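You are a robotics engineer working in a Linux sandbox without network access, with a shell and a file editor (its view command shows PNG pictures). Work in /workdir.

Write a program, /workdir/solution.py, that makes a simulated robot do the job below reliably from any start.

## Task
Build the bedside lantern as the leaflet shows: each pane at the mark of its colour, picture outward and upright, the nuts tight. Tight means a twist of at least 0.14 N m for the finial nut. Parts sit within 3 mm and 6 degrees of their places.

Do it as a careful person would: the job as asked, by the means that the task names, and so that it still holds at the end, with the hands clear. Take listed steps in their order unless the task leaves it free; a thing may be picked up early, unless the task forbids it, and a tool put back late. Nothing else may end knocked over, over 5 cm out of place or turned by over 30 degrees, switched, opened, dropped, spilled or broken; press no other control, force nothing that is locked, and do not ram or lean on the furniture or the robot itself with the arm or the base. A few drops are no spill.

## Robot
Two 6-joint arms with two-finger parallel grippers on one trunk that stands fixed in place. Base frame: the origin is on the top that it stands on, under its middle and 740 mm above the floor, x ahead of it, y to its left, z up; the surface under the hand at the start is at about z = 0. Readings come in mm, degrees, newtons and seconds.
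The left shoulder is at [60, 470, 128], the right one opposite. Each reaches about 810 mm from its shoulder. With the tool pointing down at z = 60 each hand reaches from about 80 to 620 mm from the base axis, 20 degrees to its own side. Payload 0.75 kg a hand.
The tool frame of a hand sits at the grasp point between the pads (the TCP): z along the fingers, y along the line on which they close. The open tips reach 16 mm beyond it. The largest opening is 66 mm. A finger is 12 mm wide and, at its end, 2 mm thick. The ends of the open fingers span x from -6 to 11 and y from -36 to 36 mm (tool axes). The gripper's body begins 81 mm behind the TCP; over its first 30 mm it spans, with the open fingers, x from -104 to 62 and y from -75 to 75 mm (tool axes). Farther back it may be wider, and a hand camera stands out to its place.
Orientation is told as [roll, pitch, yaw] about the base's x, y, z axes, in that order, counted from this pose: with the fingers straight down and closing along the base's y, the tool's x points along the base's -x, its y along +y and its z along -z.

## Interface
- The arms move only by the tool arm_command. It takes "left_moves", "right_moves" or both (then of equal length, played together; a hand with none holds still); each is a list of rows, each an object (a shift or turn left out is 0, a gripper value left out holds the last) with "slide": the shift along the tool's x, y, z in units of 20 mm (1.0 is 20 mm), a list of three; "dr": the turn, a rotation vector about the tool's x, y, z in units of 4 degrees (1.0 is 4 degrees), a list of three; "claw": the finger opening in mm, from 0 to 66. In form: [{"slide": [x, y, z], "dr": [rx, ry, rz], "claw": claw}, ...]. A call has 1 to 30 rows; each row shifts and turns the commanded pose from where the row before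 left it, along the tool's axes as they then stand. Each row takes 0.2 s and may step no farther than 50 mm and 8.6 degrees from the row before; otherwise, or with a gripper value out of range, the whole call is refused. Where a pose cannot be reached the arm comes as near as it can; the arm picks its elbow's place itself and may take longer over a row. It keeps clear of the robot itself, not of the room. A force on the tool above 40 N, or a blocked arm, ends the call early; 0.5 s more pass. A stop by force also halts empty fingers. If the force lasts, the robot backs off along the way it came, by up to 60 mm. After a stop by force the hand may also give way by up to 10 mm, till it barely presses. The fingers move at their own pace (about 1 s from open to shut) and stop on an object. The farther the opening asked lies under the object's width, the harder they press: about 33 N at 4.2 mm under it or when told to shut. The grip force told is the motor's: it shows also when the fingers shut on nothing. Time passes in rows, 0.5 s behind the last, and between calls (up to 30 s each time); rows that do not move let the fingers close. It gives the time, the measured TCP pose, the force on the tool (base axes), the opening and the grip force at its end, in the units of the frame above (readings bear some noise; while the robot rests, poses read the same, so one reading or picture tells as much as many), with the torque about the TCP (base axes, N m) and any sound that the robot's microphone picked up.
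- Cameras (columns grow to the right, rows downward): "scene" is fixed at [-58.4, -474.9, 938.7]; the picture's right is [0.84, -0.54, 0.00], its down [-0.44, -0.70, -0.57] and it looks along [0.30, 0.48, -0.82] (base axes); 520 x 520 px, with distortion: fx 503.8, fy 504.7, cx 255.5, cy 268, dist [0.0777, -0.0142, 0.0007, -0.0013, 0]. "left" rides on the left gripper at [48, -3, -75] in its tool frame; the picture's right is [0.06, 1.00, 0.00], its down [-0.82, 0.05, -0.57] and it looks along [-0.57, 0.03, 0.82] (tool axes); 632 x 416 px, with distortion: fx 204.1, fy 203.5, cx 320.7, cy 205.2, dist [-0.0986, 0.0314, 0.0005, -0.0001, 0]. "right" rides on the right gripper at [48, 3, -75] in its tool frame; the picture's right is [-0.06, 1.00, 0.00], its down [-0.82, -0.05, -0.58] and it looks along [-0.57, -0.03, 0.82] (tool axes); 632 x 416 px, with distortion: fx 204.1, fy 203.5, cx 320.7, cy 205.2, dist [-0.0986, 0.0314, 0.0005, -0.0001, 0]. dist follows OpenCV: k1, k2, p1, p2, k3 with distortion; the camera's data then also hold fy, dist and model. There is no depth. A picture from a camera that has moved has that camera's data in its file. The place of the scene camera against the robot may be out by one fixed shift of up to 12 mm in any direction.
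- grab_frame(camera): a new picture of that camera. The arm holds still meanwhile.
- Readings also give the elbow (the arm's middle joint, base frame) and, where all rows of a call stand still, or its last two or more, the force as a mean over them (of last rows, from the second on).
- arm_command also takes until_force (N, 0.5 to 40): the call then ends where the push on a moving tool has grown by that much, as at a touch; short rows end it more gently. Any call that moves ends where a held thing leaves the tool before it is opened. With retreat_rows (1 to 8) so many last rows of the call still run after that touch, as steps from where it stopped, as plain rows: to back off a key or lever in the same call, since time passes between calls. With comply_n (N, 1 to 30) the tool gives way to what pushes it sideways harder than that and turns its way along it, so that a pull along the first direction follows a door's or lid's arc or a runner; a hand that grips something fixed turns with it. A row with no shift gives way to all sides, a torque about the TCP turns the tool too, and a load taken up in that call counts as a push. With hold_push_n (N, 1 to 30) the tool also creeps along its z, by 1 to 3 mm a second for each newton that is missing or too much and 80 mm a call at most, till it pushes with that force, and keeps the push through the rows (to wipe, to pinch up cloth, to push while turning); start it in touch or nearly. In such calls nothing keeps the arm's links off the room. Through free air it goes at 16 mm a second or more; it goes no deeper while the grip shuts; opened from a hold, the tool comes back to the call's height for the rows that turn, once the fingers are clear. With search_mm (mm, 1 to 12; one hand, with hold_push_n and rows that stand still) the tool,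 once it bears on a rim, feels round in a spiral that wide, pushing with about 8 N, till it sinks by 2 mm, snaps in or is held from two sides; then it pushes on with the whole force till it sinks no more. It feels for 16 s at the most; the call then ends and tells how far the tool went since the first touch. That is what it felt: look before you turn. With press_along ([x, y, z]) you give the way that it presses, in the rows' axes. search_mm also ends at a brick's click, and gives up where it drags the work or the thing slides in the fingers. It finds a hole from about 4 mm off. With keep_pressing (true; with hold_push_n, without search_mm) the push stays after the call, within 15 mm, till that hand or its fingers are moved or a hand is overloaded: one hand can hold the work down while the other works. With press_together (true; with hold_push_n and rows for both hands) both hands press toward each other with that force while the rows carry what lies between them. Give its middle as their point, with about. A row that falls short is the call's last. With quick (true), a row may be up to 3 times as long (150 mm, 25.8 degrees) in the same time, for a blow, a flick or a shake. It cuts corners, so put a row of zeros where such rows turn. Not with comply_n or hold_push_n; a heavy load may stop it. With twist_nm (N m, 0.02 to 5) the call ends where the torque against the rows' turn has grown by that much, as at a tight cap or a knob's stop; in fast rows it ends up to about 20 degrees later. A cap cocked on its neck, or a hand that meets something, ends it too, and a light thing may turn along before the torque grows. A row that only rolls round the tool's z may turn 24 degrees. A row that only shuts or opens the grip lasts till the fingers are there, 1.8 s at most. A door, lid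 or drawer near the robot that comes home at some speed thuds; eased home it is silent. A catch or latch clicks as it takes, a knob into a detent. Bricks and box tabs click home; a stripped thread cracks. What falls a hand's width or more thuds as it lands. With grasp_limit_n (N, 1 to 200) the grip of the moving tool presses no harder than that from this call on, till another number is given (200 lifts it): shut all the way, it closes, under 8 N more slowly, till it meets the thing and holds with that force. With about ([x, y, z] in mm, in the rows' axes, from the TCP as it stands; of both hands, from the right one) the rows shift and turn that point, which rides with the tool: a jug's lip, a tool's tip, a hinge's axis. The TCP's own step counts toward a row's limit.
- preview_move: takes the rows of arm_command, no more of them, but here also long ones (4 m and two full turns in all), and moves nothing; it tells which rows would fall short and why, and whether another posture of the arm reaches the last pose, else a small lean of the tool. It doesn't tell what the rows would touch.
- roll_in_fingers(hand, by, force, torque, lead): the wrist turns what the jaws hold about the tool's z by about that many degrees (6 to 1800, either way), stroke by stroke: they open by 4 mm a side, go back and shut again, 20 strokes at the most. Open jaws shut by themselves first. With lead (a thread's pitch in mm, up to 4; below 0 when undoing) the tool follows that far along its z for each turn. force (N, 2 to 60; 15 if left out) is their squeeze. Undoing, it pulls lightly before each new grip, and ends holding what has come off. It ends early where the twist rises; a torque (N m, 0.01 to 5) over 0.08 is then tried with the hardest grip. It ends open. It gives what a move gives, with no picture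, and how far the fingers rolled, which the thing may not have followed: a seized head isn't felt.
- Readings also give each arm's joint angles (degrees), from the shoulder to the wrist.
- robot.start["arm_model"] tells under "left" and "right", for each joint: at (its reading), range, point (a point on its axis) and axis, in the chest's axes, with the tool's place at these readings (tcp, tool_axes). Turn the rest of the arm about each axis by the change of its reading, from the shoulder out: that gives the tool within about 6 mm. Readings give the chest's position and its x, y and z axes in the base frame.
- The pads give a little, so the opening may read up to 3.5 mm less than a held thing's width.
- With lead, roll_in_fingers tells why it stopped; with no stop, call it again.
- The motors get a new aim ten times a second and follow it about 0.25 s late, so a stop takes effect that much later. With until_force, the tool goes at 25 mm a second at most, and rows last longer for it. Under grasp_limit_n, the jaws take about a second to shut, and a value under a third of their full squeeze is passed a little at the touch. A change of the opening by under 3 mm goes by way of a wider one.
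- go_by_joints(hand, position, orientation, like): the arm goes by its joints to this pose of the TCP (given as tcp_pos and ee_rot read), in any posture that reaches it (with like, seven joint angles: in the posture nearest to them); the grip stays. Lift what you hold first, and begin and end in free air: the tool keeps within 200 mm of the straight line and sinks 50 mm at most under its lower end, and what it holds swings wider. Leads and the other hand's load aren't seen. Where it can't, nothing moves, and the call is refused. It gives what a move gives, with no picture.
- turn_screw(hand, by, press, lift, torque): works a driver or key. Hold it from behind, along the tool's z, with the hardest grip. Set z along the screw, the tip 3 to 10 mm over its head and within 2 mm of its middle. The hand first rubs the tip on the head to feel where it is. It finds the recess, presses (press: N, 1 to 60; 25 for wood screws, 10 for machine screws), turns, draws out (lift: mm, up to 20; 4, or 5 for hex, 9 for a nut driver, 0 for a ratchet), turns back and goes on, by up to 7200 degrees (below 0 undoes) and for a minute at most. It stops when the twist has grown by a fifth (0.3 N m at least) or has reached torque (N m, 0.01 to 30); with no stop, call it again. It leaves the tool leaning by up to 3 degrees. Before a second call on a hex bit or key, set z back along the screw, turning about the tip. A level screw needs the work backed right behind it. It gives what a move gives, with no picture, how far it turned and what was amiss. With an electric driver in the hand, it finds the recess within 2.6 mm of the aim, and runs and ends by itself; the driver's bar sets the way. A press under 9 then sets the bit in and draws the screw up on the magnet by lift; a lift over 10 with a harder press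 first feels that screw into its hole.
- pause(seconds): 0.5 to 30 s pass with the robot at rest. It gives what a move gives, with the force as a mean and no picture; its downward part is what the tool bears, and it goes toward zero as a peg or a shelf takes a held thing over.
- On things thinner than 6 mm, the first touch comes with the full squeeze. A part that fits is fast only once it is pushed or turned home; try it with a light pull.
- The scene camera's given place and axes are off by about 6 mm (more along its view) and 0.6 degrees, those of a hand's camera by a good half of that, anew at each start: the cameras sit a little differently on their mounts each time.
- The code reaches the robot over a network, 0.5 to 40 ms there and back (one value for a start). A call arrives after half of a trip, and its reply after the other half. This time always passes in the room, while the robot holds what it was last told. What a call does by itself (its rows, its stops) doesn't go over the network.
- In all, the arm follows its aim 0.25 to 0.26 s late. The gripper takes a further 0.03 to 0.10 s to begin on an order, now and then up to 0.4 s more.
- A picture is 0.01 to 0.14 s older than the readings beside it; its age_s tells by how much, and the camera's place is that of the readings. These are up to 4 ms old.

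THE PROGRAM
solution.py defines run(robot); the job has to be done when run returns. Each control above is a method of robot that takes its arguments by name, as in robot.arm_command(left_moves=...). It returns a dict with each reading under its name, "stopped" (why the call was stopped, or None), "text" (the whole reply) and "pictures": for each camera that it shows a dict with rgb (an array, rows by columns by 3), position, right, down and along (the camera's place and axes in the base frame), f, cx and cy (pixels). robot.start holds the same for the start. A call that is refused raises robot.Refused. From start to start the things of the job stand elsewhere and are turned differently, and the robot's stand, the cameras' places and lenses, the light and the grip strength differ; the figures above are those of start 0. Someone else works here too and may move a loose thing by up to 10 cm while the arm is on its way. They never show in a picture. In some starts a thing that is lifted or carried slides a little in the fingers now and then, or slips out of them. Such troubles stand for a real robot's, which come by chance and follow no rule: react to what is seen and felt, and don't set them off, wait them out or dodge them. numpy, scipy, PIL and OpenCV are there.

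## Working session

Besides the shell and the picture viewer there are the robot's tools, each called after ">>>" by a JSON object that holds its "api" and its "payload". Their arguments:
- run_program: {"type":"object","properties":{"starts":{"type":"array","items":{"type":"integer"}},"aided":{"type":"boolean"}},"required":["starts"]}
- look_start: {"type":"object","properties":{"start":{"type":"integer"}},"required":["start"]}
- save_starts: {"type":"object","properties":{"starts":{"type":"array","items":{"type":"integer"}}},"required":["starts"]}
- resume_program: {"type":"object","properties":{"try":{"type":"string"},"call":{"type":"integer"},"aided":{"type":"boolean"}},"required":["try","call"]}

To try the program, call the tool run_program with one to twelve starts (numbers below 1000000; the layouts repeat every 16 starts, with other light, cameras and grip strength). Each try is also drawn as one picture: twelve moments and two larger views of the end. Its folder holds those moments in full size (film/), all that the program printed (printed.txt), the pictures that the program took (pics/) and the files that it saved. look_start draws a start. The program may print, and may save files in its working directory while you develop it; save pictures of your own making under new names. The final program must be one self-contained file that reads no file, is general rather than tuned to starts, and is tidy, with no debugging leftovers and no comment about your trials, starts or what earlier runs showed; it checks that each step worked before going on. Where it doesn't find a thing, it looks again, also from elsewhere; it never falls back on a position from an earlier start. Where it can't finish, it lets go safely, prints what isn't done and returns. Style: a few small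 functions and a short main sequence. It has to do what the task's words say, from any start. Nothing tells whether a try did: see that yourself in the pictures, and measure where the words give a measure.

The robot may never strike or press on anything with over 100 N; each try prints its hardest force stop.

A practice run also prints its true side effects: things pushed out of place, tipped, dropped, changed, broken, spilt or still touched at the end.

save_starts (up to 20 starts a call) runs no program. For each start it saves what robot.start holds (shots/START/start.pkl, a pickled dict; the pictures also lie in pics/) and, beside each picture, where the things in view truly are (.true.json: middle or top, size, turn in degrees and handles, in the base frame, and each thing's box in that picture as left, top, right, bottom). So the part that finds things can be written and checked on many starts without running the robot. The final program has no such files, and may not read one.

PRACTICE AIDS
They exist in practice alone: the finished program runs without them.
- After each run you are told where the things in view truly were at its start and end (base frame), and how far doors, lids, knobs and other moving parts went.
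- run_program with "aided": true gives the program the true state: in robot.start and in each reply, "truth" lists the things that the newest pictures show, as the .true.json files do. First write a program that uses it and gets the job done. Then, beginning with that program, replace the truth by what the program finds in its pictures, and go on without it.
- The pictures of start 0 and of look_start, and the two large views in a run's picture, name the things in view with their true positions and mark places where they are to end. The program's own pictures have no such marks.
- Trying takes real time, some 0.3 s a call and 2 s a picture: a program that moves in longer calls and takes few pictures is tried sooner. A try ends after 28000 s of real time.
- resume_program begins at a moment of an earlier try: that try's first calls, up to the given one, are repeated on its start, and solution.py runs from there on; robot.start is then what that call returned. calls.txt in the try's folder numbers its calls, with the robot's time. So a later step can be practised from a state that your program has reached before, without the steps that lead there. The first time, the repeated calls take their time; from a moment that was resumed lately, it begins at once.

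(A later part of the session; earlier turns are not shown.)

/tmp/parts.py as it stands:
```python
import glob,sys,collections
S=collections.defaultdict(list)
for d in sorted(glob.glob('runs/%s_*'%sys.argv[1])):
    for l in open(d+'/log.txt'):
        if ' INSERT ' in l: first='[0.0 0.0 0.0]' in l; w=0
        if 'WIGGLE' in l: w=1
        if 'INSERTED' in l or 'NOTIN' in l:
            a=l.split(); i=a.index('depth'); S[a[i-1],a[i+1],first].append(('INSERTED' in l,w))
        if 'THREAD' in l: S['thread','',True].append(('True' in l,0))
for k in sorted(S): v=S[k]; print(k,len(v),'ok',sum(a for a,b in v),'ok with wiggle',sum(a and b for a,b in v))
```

>>> {"api": "run_program", "payload": {"starts": [97,114,115,116,117,119,120,121,124,125,126,127], "aided": true}}

```text
start 97: the program ran to its end; ended at 2780 s after 2430 calls; force stops 0; side effects: none; picture: runs/050_start97/film.png
truly, at the start (base frame, mm): lantern base middle [325.0, 200.0, 86.0], turned -90.0 degrees; battery candle middle [315.0, -246.0, 29.0], turned 33.0 degrees; corner post middle [225.0, 340.0, 69.0], turned -90.0 degrees; corner post middle [225.0, 406.0, 69.0], turned -90.0 degrees; corner post middle [225.0, 472.0, 69.0], turned -90.0 degrees; corner post middle [225.0, 538.0, 69.0], turned -90.0 degrees; lantern pane middle [443.0, 505.0, 67.0], turned -90.0 degrees; lantern pane middle [323.0, 370.0, 67.0], turned -90.0 degrees; lantern pane middle [323.0, 505.0, 67.0], turned -90.0 degrees; lantern pane middle [443.0, 370.0, 67.0], turned -90.0 degrees; top frame middle [410.0, -5.0, 25.0], turned -90.0 degrees; lantern roof middle [103.0, 168.0, 22.0], turned -52.0 degrees; finial nut middle [301.0, 30.0, 21.0], turned 74.0 degrees; finial nut middle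 [353.0, -135.0, 21.0], turned 90.0 degrees; finial nut middle [408.0, -117.0, 21.0], turned 10.0 degrees; finial nut middle [542.0, -50.0, 8.0], turned -76.0 degrees
truly, at the end (base frame, mm): lantern base middle [161.0, 122.0, 83.0], turned -105.0 degrees; corner post middle [200.0, 54.0, 87.0], turned -105.0 degrees; corner post middle [94.0, 82.0, 79.0], turned -105.0 degrees; corner post middle [122.0, 189.0, 81.0], turned -105.0 degrees; lantern pane middle [146.0, 68.0, 85.0], turned -14.0 degrees; top frame middle [156.0, 122.0, 148.0], turned 166.0 degrees; lantern roof middle [155.0, 121.0, 167.0], turned 165.0 degrees; finial nut middle [194.0, 55.0, 167.0], turned -114.0 degrees; finial nut middle [88.0, 82.0, 159.0], turned 158.0 degrees; finial nut middle [222.0, 161.0, 169.0], turned 96.0 degrees; finial nut middle [116.0, 189.0, 161.0], turned 26.0 degrees; lantern project board middle [345.0, 200.0, 11.0], turned -90.0 degrees
Trying again: the nut is not between the fingers.
Trying again: the nut is not between the fingers.
Trying again: the nut is not between the fingers.
Trying again: the base is not where it was.
Trying again: the nut is not between the fingers.
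Trying again: the roof is not seated.
Trying again: the roof is not seated.
The lantern is built.

start 114: the program ran to its end; ended at 1908 s after 1913 calls; force stops 0; side effects: none; picture: runs/050_start114/film.png
truly, at the start (base frame, mm): lantern base middle [261.0, 15.0, 86.0], turned -180.0 degrees; battery candle middle [130.0, -212.0, 19.0], turned -87.0 degrees; corner post middle [225.0, 190.0, 69.0], turned -90.0 degrees; corner post middle [225.0, 256.0, 69.0], turned -90.0 degrees; corner post middle [225.0, 322.0, 69.0], turned -90.0 degrees; corner post middle [225.0, 388.0, 69.0], turned -90.0 degrees; lantern pane middle [443.0, 355.0, 67.0], turned -90.0 degrees; lantern pane middle [325.0, 220.0, 67.0], turned -90.0 degrees; lantern pane middle [323.0, 355.0, 67.0], turned -90.0 degrees; lantern pane middle [443.0, 220.0, 67.0], turned -90.0 degrees; top frame middle [410.0, -155.0, 25.0], turned -90.0 degrees; lantern roof middle [399.0, -357.0, 28.0], turned -93.0 degrees; finial nut middle [229.0, -255.0, 21.0], turned -77.0 degrees; finial nut middle [297.0, -249.0, 21.0], turned -168.0 degrees; finial nut middle [411.0, -285.0, 21.0], turned 90.0 degrees; finial nut middle [469.0, -285.0, 21.0], turned 90.0 degrees
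truly, at the end (base frame, mm): lantern base middle [307.0, -12.0, 86.0], turned 134.0 degrees; battery candle middle [308.0, -11.0, 56.0], turned 32.0 degrees; corner post middle [306.0, -90.0, 87.0], turned 134.0 degrees; corner post middle [229.0, -11.0, 87.0], turned 134.0 degrees; corner post middle [385.0, -13.0, 87.0], turned -134.0 degrees; corner post middle [309.0, 67.0, 87.0], turned -136.0 degrees; lantern pane middle [347.0, 27.0, 89.0], turned 134.0 degrees; lantern pane middle [269.0, 28.0, 89.0], turned -135.0 degrees; lantern pane middle [268.0, -50.0, 89.0], turned -46.0 degrees; lantern pane middle [346.0, -51.0, 89.0], turned 44.0 degrees; top frame middle [307.0, -13.0, 151.0], turned 134.0 degrees; lantern roof middle [399.0, -361.0, 28.0], turned -90.0 degrees; finial nut middle [306.0, -90.0, 167.0], turned 65.0 degrees; finial nut middle [385.0, -13.0, 171.0], turned -168.0 degrees; finial nut middle [411.0, -286.0, 21.0], turned 90.0 degrees; finial nut middle [469.0, -286.0, 21.0], turned 90.0 degrees
Trying again: the blue pane does not go in.
Trying again: the base is not where it was.
Stopped: no arm can bring the nut to its place. Not done: nuts, roof.

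start 115: the program ran to its end; ended at 2113 s after 1998 calls; force stops 0; side effects: none; picture: runs/050_start115/film.png
truly, at the start (base frame, mm): lantern base middle [325.0, 0.0, 86.0], turned -90.0 degrees; battery candle middle [89.0, 22.0, 29.0], turned 42.0 degrees; corner post middle [225.0, 140.0, 69.0], turned -90.0 degrees; corner post middle [225.0, 206.0, 69.0], turned -90.0 degrees; corner post middle [225.0, 272.0, 69.0], turned -90.0 degrees; corner post middle [225.0, 338.0, 69.0], turned -90.0 degrees; lantern pane middle [443.0, 305.0, 67.0], turned -90.0 degrees; lantern pane middle [323.0, 170.0, 67.0], turned -90.0 degrees; lantern pane middle [323.0, 305.0, 67.0], turned -90.0 degrees; lantern pane middle [443.0, 170.0, 67.0], turned -90.0 degrees; top frame middle [410.0, -205.0, 25.0], turned -90.0 degrees; lantern roof middle [526.0, -431.0, 22.0], turned -60.0 degrees; finial nut middle [301.0, -251.0, 21.0], turned -34.0 degrees; finial nut middle [329.0, -373.0, 21.0], turned 90.0 degrees; finial nut middle [411.0, -335.0, 21.0], turned 90.0 degrees; finial nut middle [535.0, -275.0, 12.0], turned -44.0 degrees
truly, at the end (base frame, mm): lantern base middle [248.0, 15.0, 86.0], turned -86.0 degrees; corner post middle [307.0, -36.0, 87.0], turned 4.0 degrees; corner post middle [190.0, 66.0, 87.0], turned -88.0 degrees; lantern pane middle [194.0, 11.0, 89.0], turned -85.0 degrees; lantern pane middle [253.0, -39.0, 89.0], turned 4.0 degrees; top frame middle [249.0, 15.0, 151.0], turned -176.0 degrees; lantern roof middle [250.0, 16.0, 170.0], turned 4.0 degrees; finial nut middle [299.0, 74.0, 167.0], turned 9.0 degrees; finial nut middle [307.0, -36.0, 167.0], turned -97.0 degrees; finial nut middle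 [198.0, -44.0, 167.0], turned -58.0 degrees; finial nut middle [190.0, 66.0, 167.0], turned 144.0 degrees; orange t-shirt middle [410.0, 523.0, 22.0], its own corners (two of the hem, then the upper outer ends) [[387.0, 573.0, 3.0], [416.0, 519.0, 2.0], [348.0, 491.0, 1.0], [525.0, 567.0, 2.0]], the middle of its top edge [445.0, 478.0, 2.0], 22% lying open; teal shorts middle [164.0, 705.0, 18.0], its own corners (two of the hem, then the upper outer ends) [[108.0, 714.0, 1.0], [205.0, 721.0, 1.0], [278.0, 713.0, 2.0], [208.0, 679.0, 1.0]], the middle of its top edge [282.0, 652.0, 6.0], 41% lying open
Trying again: the left arm finds no clear way.
Trying again: the left arm finds no clear way.
Trying again: the left arm finds no clear way.
The lantern is built.

start 116: the program ran to its end; ended at 2029 s after 1847 calls; force stops 0; side effects: none; picture: runs/050_start116/film.png
truly, at the start (base frame, mm): lantern base middle [325.0, 0.0, 86.0], turned -90.0 degrees; battery candle middle [133.0, 72.0, 19.0], turned -95.0 degrees; corner post middle [225.0, 140.0, 69.0], turned -90.0 degrees; corner post middle [225.0, 206.0, 69.0], turned -90.0 degrees; corner post middle [225.0, 272.0, 69.0], turned -90.0 degrees; corner post middle [225.0, 338.0, 69.0], turned -90.0 degrees; lantern pane middle [443.0, 305.0, 67.0], turned -90.0 degrees; lantern pane middle [323.0, 170.0, 67.0], turned -90.0 degrees; lantern pane middle [323.0, 305.0, 67.0], turned -90.0 degrees; lantern pane middle [443.0, 170.0, 67.0], turned -90.0 degrees; top frame middle [410.0, -205.0, 25.0], turned -90.0 degrees; lantern roof middle [147.0, -217.0, 27.0], turned -177.0 degrees; finial nut middle [203.0, -369.0, 21.0], turned -92.0 degrees; finial nut middle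 [325.0, -311.0, 21.0], turned -91.0 degrees; finial nut middle [391.0, -382.0, 21.0], turned -77.0 degrees; finial nut middle [499.0, -415.0, 8.0], turned -44.0 degrees
truly, at the end (base frame, mm): lantern base middle [235.0, 10.0, 86.0], turned -88.0 degrees; corner post middle [291.0, -44.0, 87.0], turned -91.0 degrees; corner post middle [182.0, -47.0, 87.0], turned -179.0 degrees; corner post middle [178.0, 63.0, 87.0], turned -91.0 degrees; lantern pane middle [180.0, 9.0, 89.0], turned -88.0 degrees; lantern pane middle [236.0, -45.0, 89.0], turned 2.0 degrees; top frame middle [236.0, 10.0, 151.0], turned -178.0 degrees; lantern roof middle [236.0, 10.0, 170.0], turned 92.0 degrees; finial nut middle [291.0, -44.0, 167.0], turned 102.0 degrees; finial nut middle [288.0, 66.0, 167.0], turned -61.0 degrees; finial nut middle [181.0, -47.0, 167.0], turned 124.0 degrees; finial nut middle [178.0, 63.0, 167.0], turned 60.0 degrees; orange t-shirt middle [410.0, 524.0, 22.0], its own corners (two of the hem, then the upper outer ends) [[386.0, 574.0, 3.0], [416.0, 519.0, 2.0], [348.0, 491.0, 1.0], [525.0, 567.0, 2.0]], the middle of its top edge [445.0, 478.0, 2.0], 22% lying open; teal shorts middle [163.0, 705.0, 18.0], its own corners (two of the hem, then the upper outer ends) [[108.0, 714.0, 1.0], [204.0, 721.0, 1.0], [278.0, 713.0, 2.0], [208.0, 679.0, 1.0]], the middle of its top edge [282.0, 652.0, 6.0], 41% lying open
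The lantern is built.

start 117: the program ran to its end; ended at 1746 s after 1625 calls; force stops 4, the hardest at 53 N; side effects: none; picture: runs/050_start117/film.png
truly, at the start (base frame, mm): lantern base middle [275.0, 50.0, 86.0], turned -90.0 degrees; battery candle middle [407.0, 43.0, 38.0], turned 131.0 degrees; corner post middle [175.0, 190.0, 69.0], turned -90.0 degrees; corner post middle [175.0, 256.0, 69.0], turned -90.0 degrees; corner post middle [175.0, 322.0, 69.0], turned -90.0 degrees; corner post middle [175.0, 388.0, 69.0], turned -90.0 degrees; lantern pane middle [393.0, 355.0, 67.0], turned -90.0 degrees; lantern pane middle [273.0, 220.0, 67.0], turned -90.0 degrees; lantern pane middle [273.0, 355.0, 67.0], turned -90.0 degrees; lantern pane middle [393.0, 220.0, 67.0], turned -90.0 degrees; top frame middle [360.0, -155.0, 25.0], turned -90.0 degrees; lantern roof middle [137.0, -148.0, 31.0], turned 48.0 degrees; finial nut middle [240.0, -331.0, 21.0], turned -67.0 degrees; finial nut middle [261.0, -212.0, 21.0], turned 178.0 degrees; finial nut middle [426.0, -276.0, 21.0], turned -156.0 degrees; finial nut middle [489.0, -186.0, 12.0], turned 91.0 degrees
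truly, at the end (base frame, mm): lantern base middle [265.0, -160.0, 93.0], turned 65.0 degrees; corner post middle [223.0, -188.0, 33.0], turned -145.0 degrees; corner post middle [309.0, -134.0, 152.0], turned -145.0 degrees; corner post middle [219.0, -197.0, 142.0], turned -115.0 degrees; lantern pane middle [222.0, -194.0, 87.0], turned 65.0 degrees; lantern pane middle [264.0, -167.0, 146.0], turned -145.0 degrees; top frame middle [303.0, -213.0, 90.0], turned -145.0 degrees; lantern roof middle [8.0, -75.0, 31.0], turned 39.0 degrees; finial nut middle [358.0, -190.0, 38.0], turned -134.0 degrees; finial nut middle [354.0, -199.0, 148.0], turned -149.0 degrees; finial nut middle [271.0, -257.0, 30.0], turned -145.0 degrees; finial nut middle [489.0, -186.0, 12.0], turned 91.0 degrees; lantern project board middle [195.0, 96.0, 11.0], turned -99.0 degrees; orange t-shirt middle [360.0, 573.0, 22.0], its own corners (two of the hem, then the upper outer ends) [[337.0, 623.0, 3.0], [366.0, 569.0, 2.0], [298.0, 541.0, 1.0], [475.0, 617.0, 2.0]], the middle of its top edge [395.0, 528.0, 2.0], 22% lying open
Trying again: the blue pane is not where it was.
Trying again: the right arm finds no clear way.
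Trying again: the right arm finds no clear way.
Trying again: the right arm finds no clear way.
Trying again: the base is not where it was.
Stopped: the base is not to be found. Not done: nuts, roof.

start 119: the program ran to its end; ended at 2753 s after 2795 calls; force stops 4, the hardest at 40 N; side effects: none; picture: runs/050_start119/film.png
truly, at the start (base frame, mm): lantern base middle [244.0, -11.0, 86.0], turned -78.0 degrees; battery candle middle [305.0, -451.0, 29.0], turned -153.0 degrees; corner post middle [125.0, 140.0, 69.0], turned -90.0 degrees; corner post middle [125.0, 206.0, 69.0], turned -90.0 degrees; corner post middle [125.0, 272.0, 69.0], turned -90.0 degrees; corner post middle [125.0, 338.0, 69.0], turned -90.0 degrees; lantern pane middle [343.0, 305.0, 67.0], turned -90.0 degrees; lantern pane middle [225.0, 170.0, 67.0], turned -90.0 degrees; lantern pane middle [223.0, 305.0, 67.0], turned -90.0 degrees; lantern pane middle [343.0, 170.0, 67.0], turned -90.0 degrees; top frame middle [310.0, -205.0, 25.0], turned -90.0 degrees; lantern roof middle [18.0, -128.0, 22.0], turned -159.0 degrees; finial nut middle [149.0, -351.0, 21.0], turned 11.0 degrees; finial nut middle [254.0, -372.0, 21.0], turned -67.0 degrees; finial nut middle [311.0, -335.0, 21.0], turned 90.0 degrees; finial nut middle [506.0, -262.0, 12.0], turned 16.0 degrees
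truly, at the end (base frame, mm): lantern base middle [242.0, 4.0, 86.0], turned -77.0 degrees; corner post middle [308.0, -37.0, 87.0], turned -166.0 degrees; corner post middle [202.0, -62.0, 87.0], turned -167.0 degrees; corner post middle [175.0, 45.0, 87.0], turned -167.0 degrees; lantern pane middle [189.0, -9.0, 89.0], turned -76.0 degrees; lantern pane middle [255.0, -50.0, 89.0], turned 13.0 degrees; top frame middle [242.0, 5.0, 151.0], turned -166.0 degrees; lantern roof middle [241.0, 5.0, 170.0], turned -166.0 degrees; finial nut middle [308.0, -36.0, 167.0], turned 111.0 degrees; finial nut middle [201.0, -62.0, 167.0], turned 107.0 degrees; finial nut middle [282.0, 71.0, 167.0], turned 110.0 degrees; finial nut middle [175.0, 45.0, 167.0], turned -93.0 degrees; orange t-shirt middle [310.0, 523.0, 22.0], its own corners (two of the hem, then the upper outer ends) [[287.0, 573.0, 3.0], [316.0, 519.0, 2.0], [248.0, 491.0, 1.0], [425.0, 567.0, 2.0]], the middle of its top edge [345.0, 478.0, 2.0], 22% lying open; teal shorts middle [64.0, 705.0, 18.0], its own corners (two of the hem, then the upper outer ends) [[8.0, 714.0, 1.0], [105.0, 721.0, 1.0], [178.0, 713.0, 2.0], [108.0, 679.0, 1.0]], the middle of its top edge [182.0, 652.0, 6.0], 41% lying open
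Trying again: the green pane is not where it was.
Trying again: the green pane does not go in.
The lantern is built.

start 120: the program ran to its end; ended at 1818 s after 1739 calls; force stops 0; side effects: none; picture: runs/050_start120/film.png
truly, at the start (base frame, mm): lantern base middle [352.0, 33.0, 86.0], turned 101.0 degrees; battery candle middle [204.0, -30.0, 38.0], turned 102.0 degrees; corner post middle [225.0, 190.0, 69.0], turned -90.0 degrees; corner post middle [225.0, 256.0, 69.0], turned -90.0 degrees; corner post middle [225.0, 322.0, 69.0], turned -90.0 degrees; corner post middle [225.0, 388.0, 69.0], turned -90.0 degrees; lantern pane middle [443.0, 355.0, 67.0], turned -90.0 degrees; lantern pane middle [325.0, 220.0, 67.0], turned -90.0 degrees; lantern pane middle [323.0, 355.0, 67.0], turned -90.0 degrees; lantern pane middle [443.0, 220.0, 67.0], turned -90.0 degrees; top frame middle [410.0, -155.0, 25.0], turned -90.0 degrees; lantern roof middle [221.0, -413.0, 22.0], turned -89.0 degrees; finial nut middle [241.0, -288.0, 21.0], turned -135.0 degrees; finial nut middle [314.0, -293.0, 21.0], turned 140.0 degrees; finial nut middle [413.0, -316.0, 21.0], turned 48.0 degrees; finial nut middle [491.0, -327.0, 21.0], turned 33.0 degrees
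truly, at the end (base frame, mm): lantern base middle [262.0, -1.0, 86.0], turned 100.0 degrees; corner post middle [326.0, -46.0, 87.0], turned -170.0 degrees; corner post middle [217.0, -65.0, 87.0], turned -170.0 degrees; corner post middle [198.0, 44.0, 87.0], turned 99.0 degrees; lantern pane middle [208.0, -11.0, 89.0], turned -80.0 degrees; lantern pane middle [272.0, -55.0, 89.0], turned 10.0 degrees; top frame middle [261.0, -1.0, 151.0], turned -171.0 degrees; lantern roof middle [262.0, -1.0, 170.0], turned -171.0 degrees; finial nut middle [325.0, -46.0, 167.0], turned 50.0 degrees; finial nut middle [306.0, 63.0, 167.0], turned 163.0 degrees; finial nut middle [198.0, 44.0, 167.0], turned -106.0 degrees; finial nut middle [217.0, -65.0, 167.0], turned -152.0 degrees; orange t-shirt middle [410.0, 573.0, 22.0], its own corners (two of the hem, then the upper outer ends) [[387.0, 623.0, 3.0], [416.0, 569.0, 2.0], [348.0, 541.0, 1.0], [525.0, 617.0, 2.0]], the middle of its top edge [445.0, 528.0, 2.0], 22% lying open
The lantern is built.

start 121: the program ran to its end; ended at 1994 s after 1890 calls; force stops 0; side effects: none; picture: runs/050_start121/film.png
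truly, at the start (base frame, mm): lantern base middle [325.0, 0.0, 86.0], turned -90.0 degrees; battery candle middle [291.0, -123.0, 38.0], turned -58.0 degrees; corner post middle [225.0, 140.0, 69.0], turned -90.0 degrees; corner post middle [225.0, 206.0, 69.0], turned -90.0 degrees; corner post middle [225.0, 272.0, 69.0], turned -90.0 degrees; corner post middle [225.0, 338.0, 69.0], turned -90.0 degrees; lantern pane middle [443.0, 305.0, 67.0], turned -90.0 degrees; lantern pane middle [323.0, 170.0, 67.0], turned -90.0 degrees; lantern pane middle [323.0, 305.0, 67.0], turned -90.0 degrees; lantern pane middle [443.0, 170.0, 67.0], turned -90.0 degrees; top frame middle [410.0, -205.0, 25.0], turned -90.0 degrees; lantern roof middle [416.0, -466.0, 22.0], turned -2.0 degrees; finial nut middle [230.0, -331.0, 21.0], turned -36.0 degrees; finial nut middle [396.0, -319.0, 21.0], turned -4.0 degrees; finial nut middle [464.0, -335.0, 21.0], turned -175.0 degrees; finial nut middle [526.0, -388.0, 12.0], turned -100.0 degrees
truly, at the end (base frame, mm): lantern base middle [249.0, 10.0, 86.0], turned -91.0 degrees; corner post middle [303.0, -47.0, 87.0], turned -1.0 degrees; corner post middle [193.0, -45.0, 87.0], turned 178.0 degrees; corner post middle [195.0, 66.0, 87.0], turned -91.0 degrees; lantern pane middle [195.0, 11.0, 89.0], turned -91.0 degrees; lantern pane middle [248.0, -46.0, 89.0], turned -1.0 degrees; top frame middle [249.0, 10.0, 151.0], turned 179.0 degrees; lantern roof middle [250.0, 10.0, 170.0], turned 89.0 degrees; finial nut middle [303.0, -47.0, 167.0], turned 98.0 degrees; finial nut middle [306.0, 63.0, 167.0], turned 14.0 degrees; finial nut middle [193.0, -44.0, 167.0], turned 49.0 degrees; finial nut middle [196.0, 66.0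, 167.0], turned 89.0 degrees; orange t-shirt middle [410.0, 524.0, 22.0], its own corners (two of the hem, then the upper outer ends) [[386.0, 574.0, 3.0], [416.0, 519.0, 2.0], [348.0, 491.0, 1.0], [525.0, 567.0, 2.0]], the middle of its top edge [445.0, 478.0, 2.0], 22% lying open; teal shorts middle [163.0, 705.0, 18.0], its own corners (two of the hem, then the upper outer ends) [[108.0, 714.0, 1.0], [204.0, 721.0, 1.0], [278.0, 713.0, 2.0], [208.0, 679.0, 1.0]], the middle of its top edge [282.0, 652.0, 6.0], 41% lying open
Trying again: the nut is not where it was.
The lantern is built.

start 124: the program ran to its end; ended at 2124 s after 1933 calls; force stops 0; side effects: none; picture: runs/050_start124/film.png
truly, at the start (base frame, mm): lantern base middle [225.0, 0.0, 86.0], turned -90.0 degrees; battery candle middle [28.0, 65.0, 19.0], turned 92.0 degrees; corner post middle [125.0, 140.0, 69.0], turned -90.0 degrees; corner post middle [125.0, 206.0, 69.0], turned -90.0 degrees; corner post middle [125.0, 272.0, 69.0], turned -90.0 degrees; corner post middle [125.0, 338.0, 69.0], turned -90.0 degrees; lantern pane middle [343.0, 305.0, 67.0], turned -90.0 degrees; lantern pane middle [223.0, 170.0, 67.0], turned -90.0 degrees; lantern pane middle [223.0, 305.0, 67.0], turned -90.0 degrees; lantern pane middle [343.0, 170.0, 67.0], turned -90.0 degrees; top frame middle [310.0, -205.0, 25.0], turned -90.0 degrees; lantern roof middle [512.0, -374.0, 22.0], turned 154.0 degrees; finial nut middle [192.0, -375.0, 21.0], turned 10.0 degrees; finial nut middle [259.0, -314.0, 21.0], turned -45.0 degrees; finial nut middle [353.0, -340.0, 21.0], turned 169.0 degrees; finial nut middle [437.0, -286.0, 12.0], turned -140.0 degrees
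truly, at the end (base frame, mm): lantern base middle [231.0, -32.0, 86.0], turned -99.0 degrees; corner post middle [276.0, -95.0, 87.0], turned 171.0 degrees; corner post middle [168.0, -78.0, 87.0], turned 170.0 degrees; corner post middle [294.0, 14.0, 87.0], turned -99.0 degrees; corner post middle [185.0, 31.0, 87.0], turned 169.0 degrees; lantern pane middle [177.0, -23.0, 89.0], turned -99.0 degrees; lantern pane middle [222.0, -87.0, 89.0], turned -9.0 degrees; lantern pane middle [239.0, 23.0, 89.0], turned 171.0 degrees; top frame middle [231.0, -32.0, 151.0], turned 171.0 degrees; lantern roof middle [231.0, -33.0, 170.0], turned -9.0 degrees; finial nut middle [276.0, -95.0, 167.0], turned 147.0 degrees; finial nut middle [294.0, 14.0, 167.0], turned -16.0 degrees; finial nut middle [168.0, -77.0, 167.0], turned 24.0 degrees; finial nut middle [185.0, 31.0, 167.0], turned 177.0 degrees; orange t-shirt middle [310.0, 523.0, 22.0], its own corners (two of the hem, then the upper outer ends) [[287.0, 573.0, 3.0], [316.0, 519.0, 2.0], [248.0, 491.0, 1.0], [425.0, 567.0, 2.0]], the middle of its top edge [345.0, 478.0, 2.0], 22% lying open; teal shorts middle [64.0, 705.0, 18.0], its own corners (two of the hem, then the upper outer ends) [[8.0, 714.0, 1.0], [105.0, 721.0, 1.0], [178.0, 713.0, 2.0], [108.0, 679.0, 1.0]], the middle of its top edge [182.0, 652.0, 6.0], 41% lying open
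The lantern is built.

start 125: the program ran to its end; ended at 992 s after 845 calls; force stops 2, the hardest at 46 N; side effects: none; picture: runs/050_start125/film.png
truly, at the start (base frame, mm): lantern base middle [173.0, -7.0, 84.0], turned 69.0 degrees; battery candle middle [411.0, -52.0, 38.0], turned -98.0 degrees; corner post middle [225.0, 140.0, 69.0], turned -90.0 degrees; corner post middle [225.0, 206.0, 69.0], turned -90.0 degrees; corner post middle [225.0, 272.0, 69.0], turned -90.0 degrees; corner post middle [225.0, 338.0, 69.0], turned -90.0 degrees; lantern pane middle [443.0, 305.0, 67.0], turned -90.0 degrees; lantern pane middle [325.0, 170.0, 67.0], turned -90.0 degrees; lantern pane middle [323.0, 305.0, 67.0], turned -90.0 degrees; lantern pane middle [443.0, 170.0, 67.0], turned -90.0 degrees; top frame middle [410.0, -205.0, 25.0], turned -90.0 degrees; lantern roof middle [271.0, -422.0, 27.0], turned -94.0 degrees; finial nut middle [295.0, -288.0, 21.0], turned 106.0 degrees; finial nut middle [379.0, -365.0, 21.0], turned -84.0 degrees; finial nut middle [542.0, -278.0, 8.0], turned -36.0 degrees; finial nut middle [596.0, -282.0, 12.0], turned 84.0 degrees
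truly, at the end (base frame, mm): lantern base middle [251.0, 6.0, 85.0], turned 86.0 degrees; battery candle middle [252.0, 5.0, 55.0], turned 124.0 degrees; corner post middle [303.0, -53.0, 87.0], turned -96.0 degrees; corner post middle [193.0, -46.0, 85.0], turned 179.0 degrees; corner post middle [200.0, 64.0, 85.0], turned 178.0 degrees; corner post middle [310.0, 57.0, 87.0], turned 176.0 degrees; lantern pane middle [476.0, 297.0, 67.0], turned -92.0 degrees; lantern pane middle [355.0, 166.0, 66.0], turned -92.0 degrees; lantern pane middle [356.0, 301.0, 67.0], turned -92.0 degrees; lantern pane middle [247.0, -49.0, 87.0], turned -3.0 degrees; top frame middle [425.0, -211.0, 25.0], turned -92.0 degrees; lantern roof middle [275.0, -422.0, 27.0], turned -97.0 degrees; finial nut middle [307.0, -291.0, 21.0], turned 104.0 degrees; finial nut middle [389.0, -370.0, 21.0], turned -86.0 degrees; finial nut middle [544.0, -278.0, 8.0], turned -33.0 degrees; finial nut middle [596.0, -282.0, 12.0], turned 84.0 degrees
Trying again: the base is not where it was.
Trying again: the hand does not get down to the post.
Trying again: the post is not where it was.
Trying again: the fingers have missed the post.
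Trying again: the post is not where it was.
Trying again: the blue pane is not where it was.
Trying again: the red pane is not where it was.
Stopped: the red pane is not to be found. Not done: panes, top frame, nuts, roof.

start 126: the program ran to its end; ended at 1838 s after 1730 calls; force stops 0; side effects: none; picture: runs/050_start126/film.png
truly, at the start (base frame, mm): lantern base middle [202.0, 0.0, 86.0], turned 153.0 degrees; battery candle middle [483.0, 54.0, 38.0], turned -8.0 degrees; corner post middle [225.0, 140.0, 69.0], turned -90.0 degrees; corner post middle [225.0, 206.0, 69.0], turned -90.0 degrees; corner post middle [225.0, 272.0, 69.0], turned -90.0 degrees; corner post middle [225.0, 338.0, 69.0], turned -90.0 degrees; lantern pane middle [443.0, 305.0, 67.0], turned -90.0 degrees; lantern pane middle [325.0, 170.0, 67.0], turned -90.0 degrees; lantern pane middle [323.0, 305.0, 67.0], turned -90.0 degrees; lantern pane middle [443.0, 170.0, 67.0], turned -90.0 degrees; top frame middle [410.0, -205.0, 25.0], turned -90.0 degrees; lantern roof middle [182.0, -294.0, 31.0], turned 101.0 degrees; finial nut middle [273.0, -303.0, 21.0], turned -149.0 degrees; finial nut middle [375.0, -370.0, 21.0], turned 171.0 degrees; finial nut middle [424.0, -327.0, 21.0], turned 110.0 degrees; finial nut middle [460.0, -384.0, 21.0], turned -178.0 degrees
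truly, at the end (base frame, mm): lantern base middle [257.0, -39.0, 86.0], turned 154.0 degrees; corner post middle [282.0, -113.0, 87.0], turned -116.0 degrees; corner post middle [184.0, -65.0, 87.0], turned -116.0 degrees; corner post middle [331.0, -14.0, 87.0], turned 65.0 degrees; corner post middle [232.0, 35.0, 87.0], turned 154.0 degrees; lantern pane middle [281.0, 11.0, 89.0], turned 153.0 degrees; lantern pane middle [208.0, -14.0, 89.0], turned -116.0 degrees; lantern pane middle [233.0, -89.0, 89.0], turned -26.0 degrees; top frame middle [256.0, -39.0, 151.0], turned 154.0 degrees; lantern roof middle [256.0, -38.0, 170.0], turned -116.0 degrees; finial nut middle [331.0, -14.0, 167.0], turned 23.0 degrees; finial nut middle [282.0, -113.0, 170.0], turned -109.0 degrees; finial nut middle [232.0, 35.0, 167.0], turned -58.0 degrees; finial nut middle [184.0, -64.0, 170.0], turned 167.0 degrees; orange t-shirt middle [410.0, 524.0, 22.0], its own corners (two of the hem, then the upper outer ends) [[386.0, 574.0, 3.0], [416.0, 519.0, 2.0], [348.0, 491.0, 1.0], [525.0, 567.0, 2.0]], the middle of its top edge [445.0, 478.0, 2.0], 22% lying open; teal shorts middle [163.0, 705.0, 18.0], its own corners (two of the hem, then the upper outer ends) [[108.0, 714.0, 1.0], [204.0, 721.0, 1.0], [278.0, 713.0, 2.0], [208.0, 679.0, 1.0]], the middle of its top edge [282.0, 652.0, 6.0], 41% lying open
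Trying again: the candle is not where it was.
The lantern is built.

start 127: the program ran to its end; ended at 2046 s after 1895 calls; force stops 1, the hardest at 40 N; side effects: none; picture: runs/050_start127/film.png
truly, at the start (base frame, mm): lantern base middle [194.0, 8.0, 85.0], turned -65.0 degrees; battery candle middle [364.0, -2.0, 38.0], turned 96.0 degrees; corner post middle [225.0, 140.0, 69.0], turned -90.0 degrees; corner post middle [225.0, 206.0, 69.0], turned -90.0 degrees; corner post middle [225.0, 272.0, 69.0], turned -90.0 degrees; corner post middle [225.0, 338.0, 69.0], turned -90.0 degrees; lantern pane middle [443.0, 305.0, 67.0], turned -90.0 degrees; lantern pane middle [325.0, 170.0, 67.0], turned -90.0 degrees; lantern pane middle [323.0, 305.0, 67.0], turned -90.0 degrees; lantern pane middle [443.0, 170.0, 67.0], turned -90.0 degrees; top frame middle [410.0, -205.0, 25.0], turned -90.0 degrees; lantern roof middle [420.0, -429.0, 27.0], turned 159.0 degrees; finial nut middle [273.0, -352.0, 21.0], turned 178.0 degrees; finial nut middle [312.0, -389.0, 21.0], turned -42.0 degrees; finial nut middle [384.0, -317.0, 21.0], turned 110.0 degrees; finial nut middle [500.0, -375.0, 21.0], turned 159.0 degrees
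truly, at the end (base frame, mm): lantern base middle [221.0, -3.0, 85.0], turned -88.0 degrees; corner post middle [279.0, -56.0, 87.0], turned -88.0 degrees; corner post middle [169.0, -60.0, 85.0], turned -178.0 degrees; corner post middle [274.0, 55.0, 87.0], turned -176.0 degrees; corner post middle [164.0, 50.0, 85.0], turned -90.0 degrees; lantern pane middle [166.0, -6.0, 86.0], turned -87.0 degrees; lantern pane middle [224.0, -58.0, 87.0], turned 2.0 degrees; lantern pane middle [218.0, 52.0, 87.0], turned -178.0 degrees; top frame middle [220.0, -2.0, 150.0], turned -177.0 degrees; lantern roof middle [220.0, -2.0, 169.0], turned -87.0 degrees; finial nut middle [277.0, -55.0, 167.0], turned -92.0 degrees; finial nut middle [162.0, 50.0, 165.0], turned -14.0 degrees; finial nut middle [272.0, 55.0, 167.0], turned 124.0 degrees; finial nut middle [167.0, -60.0, 165.0], turned -15.0 degrees; orange t-shirt middle [410.0, 524.0, 22.0], its own corners (two of the hem, then the upper outer ends) [[386.0, 574.0, 3.0], [416.0, 519.0, 2.0], [348.0, 491.0, 1.0], [525.0, 567.0, 2.0]], the middle of its top edge [445.0, 478.0, 2.0], 22% lying open; teal shorts middle [163.0, 705.0, 18.0], its own corners (two of the hem, then the upper outer ends) [[108.0, 714.0, 1.0], [204.0, 721.0, 1.0], [278.0, 713.0, 2.0], [208.0, 679.0, 1.0]], the middle of its top edge [282.0, 652.0, 6.0], 41% lying open
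Trying again: the base is not where it was.
The lantern is built.
```

```bash
cd /workdir; export OMP_NUM_THREADS=1
python3 /tmp/parts.py 050; for r in 126 117; do echo == $r; grep "PLAN\|MISHAP\|DONE\|THREAD\|INSPECT\|BACK_OFF\|SITE\|TURN\|TIGHTEN\|STOPPED\|NOTIN" runs/050_start$r/log.txt | sed 's/  */ /g' | cut -c1-150 | awk '$1>'$([ $r = 126 ] && echo 800 || echo 450); done
```

```text
('candle', '0', True) 10 ok 10 ok with wiggle 0
('candle', '4', True) 16 ok 14 ok with wiggle 1
('frame', '16', True) 11 ok 11 ok with wiggle 2
('nut', '0', True) 30 ok 30 ok with wiggle 0
('nut', '3.3', False) 1 ok 0 ok with wiggle 0
('nut', '3.3', True) 42 ok 40 ok with wiggle 0
('pane', '116', False) 31 ok 2 ok with wiggle 0
('pane', '116', True) 68 ok 55 ok with wiggle 3
('pane', '16', False) 16 ok 0 ok with wiggle 0
('pane', '16', True) 5 ok 1 ok with wiggle 1
('post', '136', True) 51 ok 51 ok with wiggle 1
('roof', '6', True) 11 ok 11 ok with wiggle 0
('thread', '', True) 40 ok 40 ok with wiggle 0
== 126
SITE [252.2 -54.9 9.8] from [196.2 1.1 9.8 -0.5 0.1 -117.3]
829 DONE yellow pane t 874.8 cpu 101 base [250.1 -53.7 10.1 -0.4 0.0 -111.7]
829 PLAN red pane [438 308 9] left lean -10.0 effort [11, 27] to [270 -2 32] last 0.4 s
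884 DONE red pane t 928.4 cpu 106 base [250.6 -53.7 10.3 -0.4 0.1 -111.2]
884 PLAN top frame [406 -202 21] right lean -0.0 effort [0, 0] to [251 -53 148] last 0.3 s
934 DONE top frame t 955.5 cpu 111 base [251.4 -54.0 9.9 -0.4 0.3 -111.9]
940 INSPECT nut True [269.8 -301.5 10.0] tilt 0 true[273 -303 21]y-149.0t0 d[3 -2 -1]
940 PLAN nut [270 -301 10] right lean -0.0 effort [0, 74] to [324 -23 160] last 0.6 s
999 THREAD True rise 4.7 F [-0 0 13]
1003 TURN v 0 x None from 1002 thread 4.47 -> 3.70 twist 0.000
1022 TURN v 1 x 2.5 from 1014 thread 3.70 -> 2.93 twist 0.033
1043 TURN v 2 x 2.5 from 1035 thread 2.93 -> 2.15 twist 0.003
1067 TURN v 0 x 2.5 from 1052 thread 2.15 -> 1.92 twist 0.190
1087 TURN v 1 x 0.9 from 1077 thread 1.92 -> 1.27 twist 0.020
1120 TURN v 2 x 0.9 from 1098 thread 1.27 -> 0.50 twist 0.043
1154 TURN v 0 x 0.9 from 1132 thread 0.50 -> -0.27 twist 0.013
1192 TURN v 1 x 2.5 from 1168 thread -0.27 -> -1.02 twist 0.200
1192 TIGHTEN r t 1247.3 gap 18.3 [327.1 -29.7 175.2] [-55.0 55.0 146.0 0.0 0.0 -30.0] true[333 -29 168]y-49.0t0 d[6 -2 0]
1196 DONE nut t 1017.4 cpu 121 base [254.2 -55.6 9.9 -0.1 0.4 -112.8]
1202 INSPECT nut True [420.1 -325.5 9.9] tilt 0 true[424 -328 21]y110.0t0 d[4 -3 -1]
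1202 PLAN nut [420 -325 10] right lean -0.0 effort [0, 60] to [226 15 161] last 0.3 s
1257 THREAD True rise 4.4 F [2 7 13]
1269 TURN v 2 x 2.5 from 1261 thread 4.20 -> 3.43 twist 0.003
1281 TURN v 0 x 2.5 from 1280 thread 3.43 -> 2.65 twist 0.010
1299 TURN v 1 x 0.9 from 1291 thread 2.65 -> 1.88 twist 0.033
1328 TURN v 2 x 0.9 from 1314 thread 1.88 -> 1.11 twist 0.013
1363 TURN v 0 x 0.9 from 1341 thread 1.11 -> 0.34 twist 0.027
1396 TURN v 1 x 2.5 from 1374 thread 0.34 -> -0.44 twist 0.067
1406 TURN v 2 x 2.5 from 1405 thread -0.44 -> -0.47 twist 0.000
1418 TURN v 0 x 2.5 from 1417 thread -0.47 -> -0.51 twist 0.000
1451 TURN v 1 x 0.9 from 1427 thread -0.51 -> -1.26 twist 0.227
1451 TIGHTEN r t 1518.8 gap 17.7 [219.7 12.4 174.4] [-55.0 -55.0 146.0 0.0 0.0 -15.0] true[225 12 168]y-121.0t0 d[6 -1 -0]
1455 DONE nut t 1295.4 cpu 129 base [250.2 -57.3 10.0 0.0 0.3 -110.8]
1461 INSPECT nut True [371.1 -369.3 10.1] tilt 0 true[375 -371 21]y171.0t0 d[4 -2 -1]
1461 PLAN nut [371 -369 10] right lean -0.0 effort [0, 33] to [283 -129 161] last 0.4 s
1513 THREAD True rise 4.8 F [4 3 12]
1524 TURN v 2 x 0.9 from 1516 thread 3.37 -> 2.61 twist 0.017
1535 TURN v 0 x 0.9 from 1534 thread 2.61 -> 1.84 twist 0.010
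1556 TURN v 1 x 2.5 from 1547 thread 1.84 -> 1.32 twist 0.187
1556 TIGHTEN r t 1635.7 gap 18.0 [280.9 -111.6 175.0] [55.0 55.0 146.0 0.0 0.0 -30.0] true[284 -113 170]y100.0t0 d[5 -2 1]
1560 DONE nut t 1559.8 cpu 133 base [251.8 -37.6 10.9 -0.2 0.0 -114.9]
1566 INSPECT nut True [456.5 -383.6 9.9] tilt 0 true[460 -385 21]y-178.0t0 d[4 -1 -1]
1566 PLAN nut [456 -384 10] right lean -0.0 effort [0, 34] to [179 -64 162] last 0.3 s
1618 THREAD True rise 5.2 F [2 5 13]
1629 TURN v 2 x 2.5 from 1621 thread 3.50 -> 2.73 twist 0.017
1639 TURN v 0 x 2.5 from 1638 thread 2.73 -> 1.96 twist 0.010
1671 TURN v 1 x 0.9 from 1648 thread 1.96 -> 1.20 twist 0.190
1671 TIGHTEN r t 1760.7 gap 17.7 [179.1 -62.9 174.8] [55.0 -55.0 146.0 0.0 0.0 -15.0] true[184 -65 170]y135.0t0 d[5 -1 1]
1675 DONE nut t 1681.7 cpu 138 base [251.7 -37.7 10.9 -0.1 -0.1 -115.2]
1681 INSPECT roof True [176.9 -293.9 11.2] tilt 0 true[181 -295 31]y101.0t0 d[4 -1 -2]
1681 PLAN roof [177 -294 11] right lean -0.0 effort [5, 3] to [252 -37 151] last 0.6 s
1722 DONE roof t 1801.6 cpu 145 base [252.0 -37.8 10.6 -0.2 -0.2 -116.1]
1728 INSPECT roof True [251.5 -35.9 150.2] tilt 0 true[256 -38 170]y-116.0t0 d[5 -2 -2]
== 117
SITE [224.5 21.8 9.1] from [280.5 53.8 9.1 -0.1 0.0 0.8]
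511 DONE yellow pane t 492.7 cpu 54 base [220.2 19.9 10.9 0.0 0.5 -0.6]
511 PLAN green pane [277 359 9] left lean -10.0 effort [17, 22] to [275 19 32] last 0.4 s
573 DONE green pane t 590.6 cpu 61 base [219.3 20.5 11.3 0.0 0.4 -0.7]
573 PLAN red pane [397 361 10] left lean -10.0 effort [0, 0] to [164 21 34] last 0.5 s
632 DONE red pane t 650.7 cpu 67 base [219.6 21.5 10.9 0.2 0.4 -0.4]
632 PLAN blue pane [400 225 9] left lean -0.0 effort [0, 9] to [220 76 33] last 0.6 s
638 MISHAP in take_hold the blue pane is not where it was
642 BACK_OFF l t 665.0 gap 18.7 [398.6 222.5 175.2] [102.4 169.7 9.0 2.3 -0.4 -179.9] true[392 220 66]y-90.0t4 d[-8 -5 -1]
648 INSPECT base True [220.1 21.2 9.4] tilt 0 true[215 18 86]y-91.0t0 d[-6 -3 -0]
654 INSPECT blue pane True [399.2 224.5 8.7] tilt 4 true[392 220 66]y-90.0t4 d[-3 -5 -0]
654 PLAN blue pane [399 225 9] left lean 10.0 effort [0, 7] to [220 76 32] last 0.7 s
710 DONE blue pane t 732.9 cpu 75 base [220.2 21.2 10.0 0.3 0.2 -0.6]
710 PLAN top frame [368 -151 21] right lean -0.0 effort [0, 0] to [221 20 148] last 0.3 s
771 DONE top frame t 759.9 cpu 79 base [219.0 21.6 9.5 0.4 1.0 -1.0]
777 INSPECT nut True [250.5 -328.9 11.2] tilt 0 true[240 -331 21]y-67.0t0 d[-10 -2 -2]
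777 PLAN nut [250 -329 11] right lean -0.0 effort [3, 37] to [276 -36 159] last 0.5 s
823 THREAD True rise 4.5 F [1 -1 13]
833 TURN v 2 x None from 825 thread 4.71 -> 3.92 twist 0.013
844 TURN v 0 x 2.5 from 843 thread 3.92 -> 3.15 twist 0.003
866 TURN v 1 x 0.9 from 858 thread 3.15 -> 2.38 twist 0.013
882 TURN v 2 x 0.9 from 874 thread 2.38 -> 1.60 twist 0.010
917 TURN v 0 x 0.9 from 895 thread 1.60 -> 0.83 twist 0.033
952 TURN v 1 x 2.5 from 930 thread 0.83 -> 0.06 twist 0.033
983 TURN v 2 x 2.5 from 963 thread 0.06 -> -0.62 twist 0.197
983 TIGHTEN r t 1024.2 gap 18.2 [279.4 -36.5 175.0] [55.0 -55.0 146.0 -0.0 -0.0 -135.0] true[271 -38 168]y10.0t0 d[-7 -3 1]
987 DONE nut t 831.4 cpu 87 base [220.6 19.5 9.6 -0.2 0.8 -0.3]
993 INSPECT nut True [269.8 -208.7 10.2] tilt 0 true[261 -212 21]y178.0t0 d[-9 -3 -1]
993 PLAN nut [270 -209 10] right lean -0.0 effort [0, 18] to [165 21 158] STOP 4.9 s
1029 PLAN nut [166 20 157] left lean -0.0 effort [0, 35] to [279 75 160] last 0.9 s
1076 THREAD True rise 4.7 F [1 -0 14]
1079 TURN v 0 x 2.5 from 1078 thread 4.95 -> 4.19 twist 0.000
1098 TURN v 1 x 0.9 from 1090 thread 4.19 -> 3.41 twist 0.020
1116 TURN v 2 x 0.9 from 1108 thread 3.41 -> 2.64 twist 0.017
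1126 TURN v 0 x 0.9 from 1125 thread 2.64 -> 1.87 twist 0.000
1152 TURN v 1 x 2.5 from 1138 thread 1.87 -> 1.09 twist 0.020
1188 TURN v 2 x 2.5 from 1166 thread 1.09 -> 0.32 twist 0.017
1220 TURN v 0 x 2.5 from 1199 thread 0.32 -> -0.39 twist 0.187
1220 TIGHTEN l t 1286.1 gap 18.2 [276.4 78.2 176.3] [55.0 55.0 146.0 0.0 0.0 90.0] true[273 73 168]y159.0t0 d[-5 -3 0]
1224 DONE nut t 1291.0 cpu 103 base [222.1 21.9 10.0 0.3 0.4 0.2]
1230 INSPECT nut True [435.7 -271.2 8.8] tilt 0 true[426 -276 21]y-156.0t0 d[-10 -5 0]
1230 PLAN nut [436 -271 9] right lean -0.0 effort [0, 32] to [169 -34 161] last 0.2 s
1247 MISHAP in set_down the right arm finds no clear way
1270 BACK_OFF r t 1343.3 gap 35.8 [440.4 -269.3 73.0] [435.8 -271.0 8.5 -0.1 -0.2 1.4] true[428 -274 21]y-157.0t2 d[-8 -3 1]
1276 INSPECT base True [222.6 23.1 9.1] tilt 1 true[217 20 86]y-91.0t0 d[-6 -3 -0]
1282 INSPECT nut True [438.4 -269.4 8.4] tilt 0 true[429 -274 21]y-157.0t0 d[-9 -5 1]
1282 PLAN nut [438 -269 8] right lean -0.0 effort [0, 32] to [169 -32 160] last 0.3 s
1302 MISHAP in set_down the right arm finds no clear way
1324 BACK_OFF r t 1401.7 gap 35.8 [441.5 -272.6 74.1] [438.8 -269.6 8.7 0.0 0.0 0.2] true[429 -275 21]y-157.0t2 d[-10 -5 0]
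1330 INSPECT base True [222.2 23.0 9.6] tilt 1 true[217 20 86]y-91.0t0 d[-6 -3 -1]
1336 INSPECT nut True [438.9 -270.8 8.8] tilt 0 true[429 -275 21]y-157.0t0 d[-10 -4 0]
1336 PLAN nut [439 -271 9] right lean -0.0 effort [0, 32] to [169 -33 161] last 0.3 s
1353 MISHAP in set_down the right arm finds no clear way
1376 BACK_OFF r t 1457.2 gap 35.8 [442.0 -270.0 74.5] [439.3 -270.9 9.7 -0.3 0.2 0.6] true[432 -273 21]y-157.0t2 d[-7 -2 -1]
1382 INSPECT base True [222.5 23.2 10.1] tilt 1 true[217 20 86]y-91.0t0 d[-6 -3 -1]
1388 INSPECT nut True [442.2 -268.1 9.0] tilt 0 true[433 -273 21]y-157.0t0 d[-9 -5 0]
1388 PLAN nut [442 -268 9] right lean -0.0 effort [0, 32] to [169 -32 161] last 4.7 s
1441 NOTIN nut depth 3.3 at [-1.8 -0.7 -3.4] [0.7 -0.8 0.3] true[162 -34 172]y82.0t0 d[-6 -2 1]
1484 NOTIN nut depth 3.3 at [-1.7 -0.7 -3.4] [0.6 -0.6 0.0] true[162 -36 172]y82.0t0 d[-7 -2 1]
1523 NOTIN nut depth 3.3 at [-1.9 -0.7 -3.2] [-0.3 -0.5 0.0] true[161 -40 172]y83.0t0 d[-7 -2 1]
1528 MISHAP in set_down the base is not where it was
1533 STOPPED right stopped in row 6 (right hand): the force on the tool passed its limit at 47 N (the readings are from after the stop); the commanded
1533 MISHAP in set_down the right arm was stopped on its way
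1536 STOPPED right stopped in row 8 (right hand): the force on the tool passed its limit at 46 N (the readings are from after the stop); the commanded
1536 MISHAP in set_down the right arm was stopped on its way
1539 STOPPED right stopped in row 5 (right hand): the force on the tool passed its limit at 44 N (the readings are from after the stop); the commanded
1539 MISHAP in set_down the right arm was stopped on its way
1542 STOPPED right stopped in row 5 (right hand): the force on the tool passed its limit at 53 N (the readings are from after the stop); the commanded
1542 MISHAP in set_down the right arm was stopped on its way
1546 MISHAP in set_down the right arm finds no clear way
1550 MISHAP in check_hold the nut is not between the fingers
1550 MISHAP in set_down the nut is not between the fingers
1554 BACK_OFF r t 1637.0 gap 36.0 [444.3 -268.5 96.0] [442.6 -268.4 10.1 -0.0 0.5 -0.1] true[489 -186 12]y91.0t0 d[46 82 -10]
1560 INSPECT base False [222.0 20.4 11.5] tilt 1 true[265 -160 93]y64.0t92 d[42 -180 5]
1612 INSPECT base False [93.0 -134.0 0.0] tilt 0 true[265 -160 93]y64.0t93 d[172 -26 16]
1618 INSPECT base False [81.0 -20.0 0.0] tilt 0 true[265 -160 93]y64.0t93 d[184 -140 16]
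1624 INSPECT base False [54.0 -155.0 0.0] tilt 0 true[265 -160 93]y65.0t93 d[211 -5 16]
```

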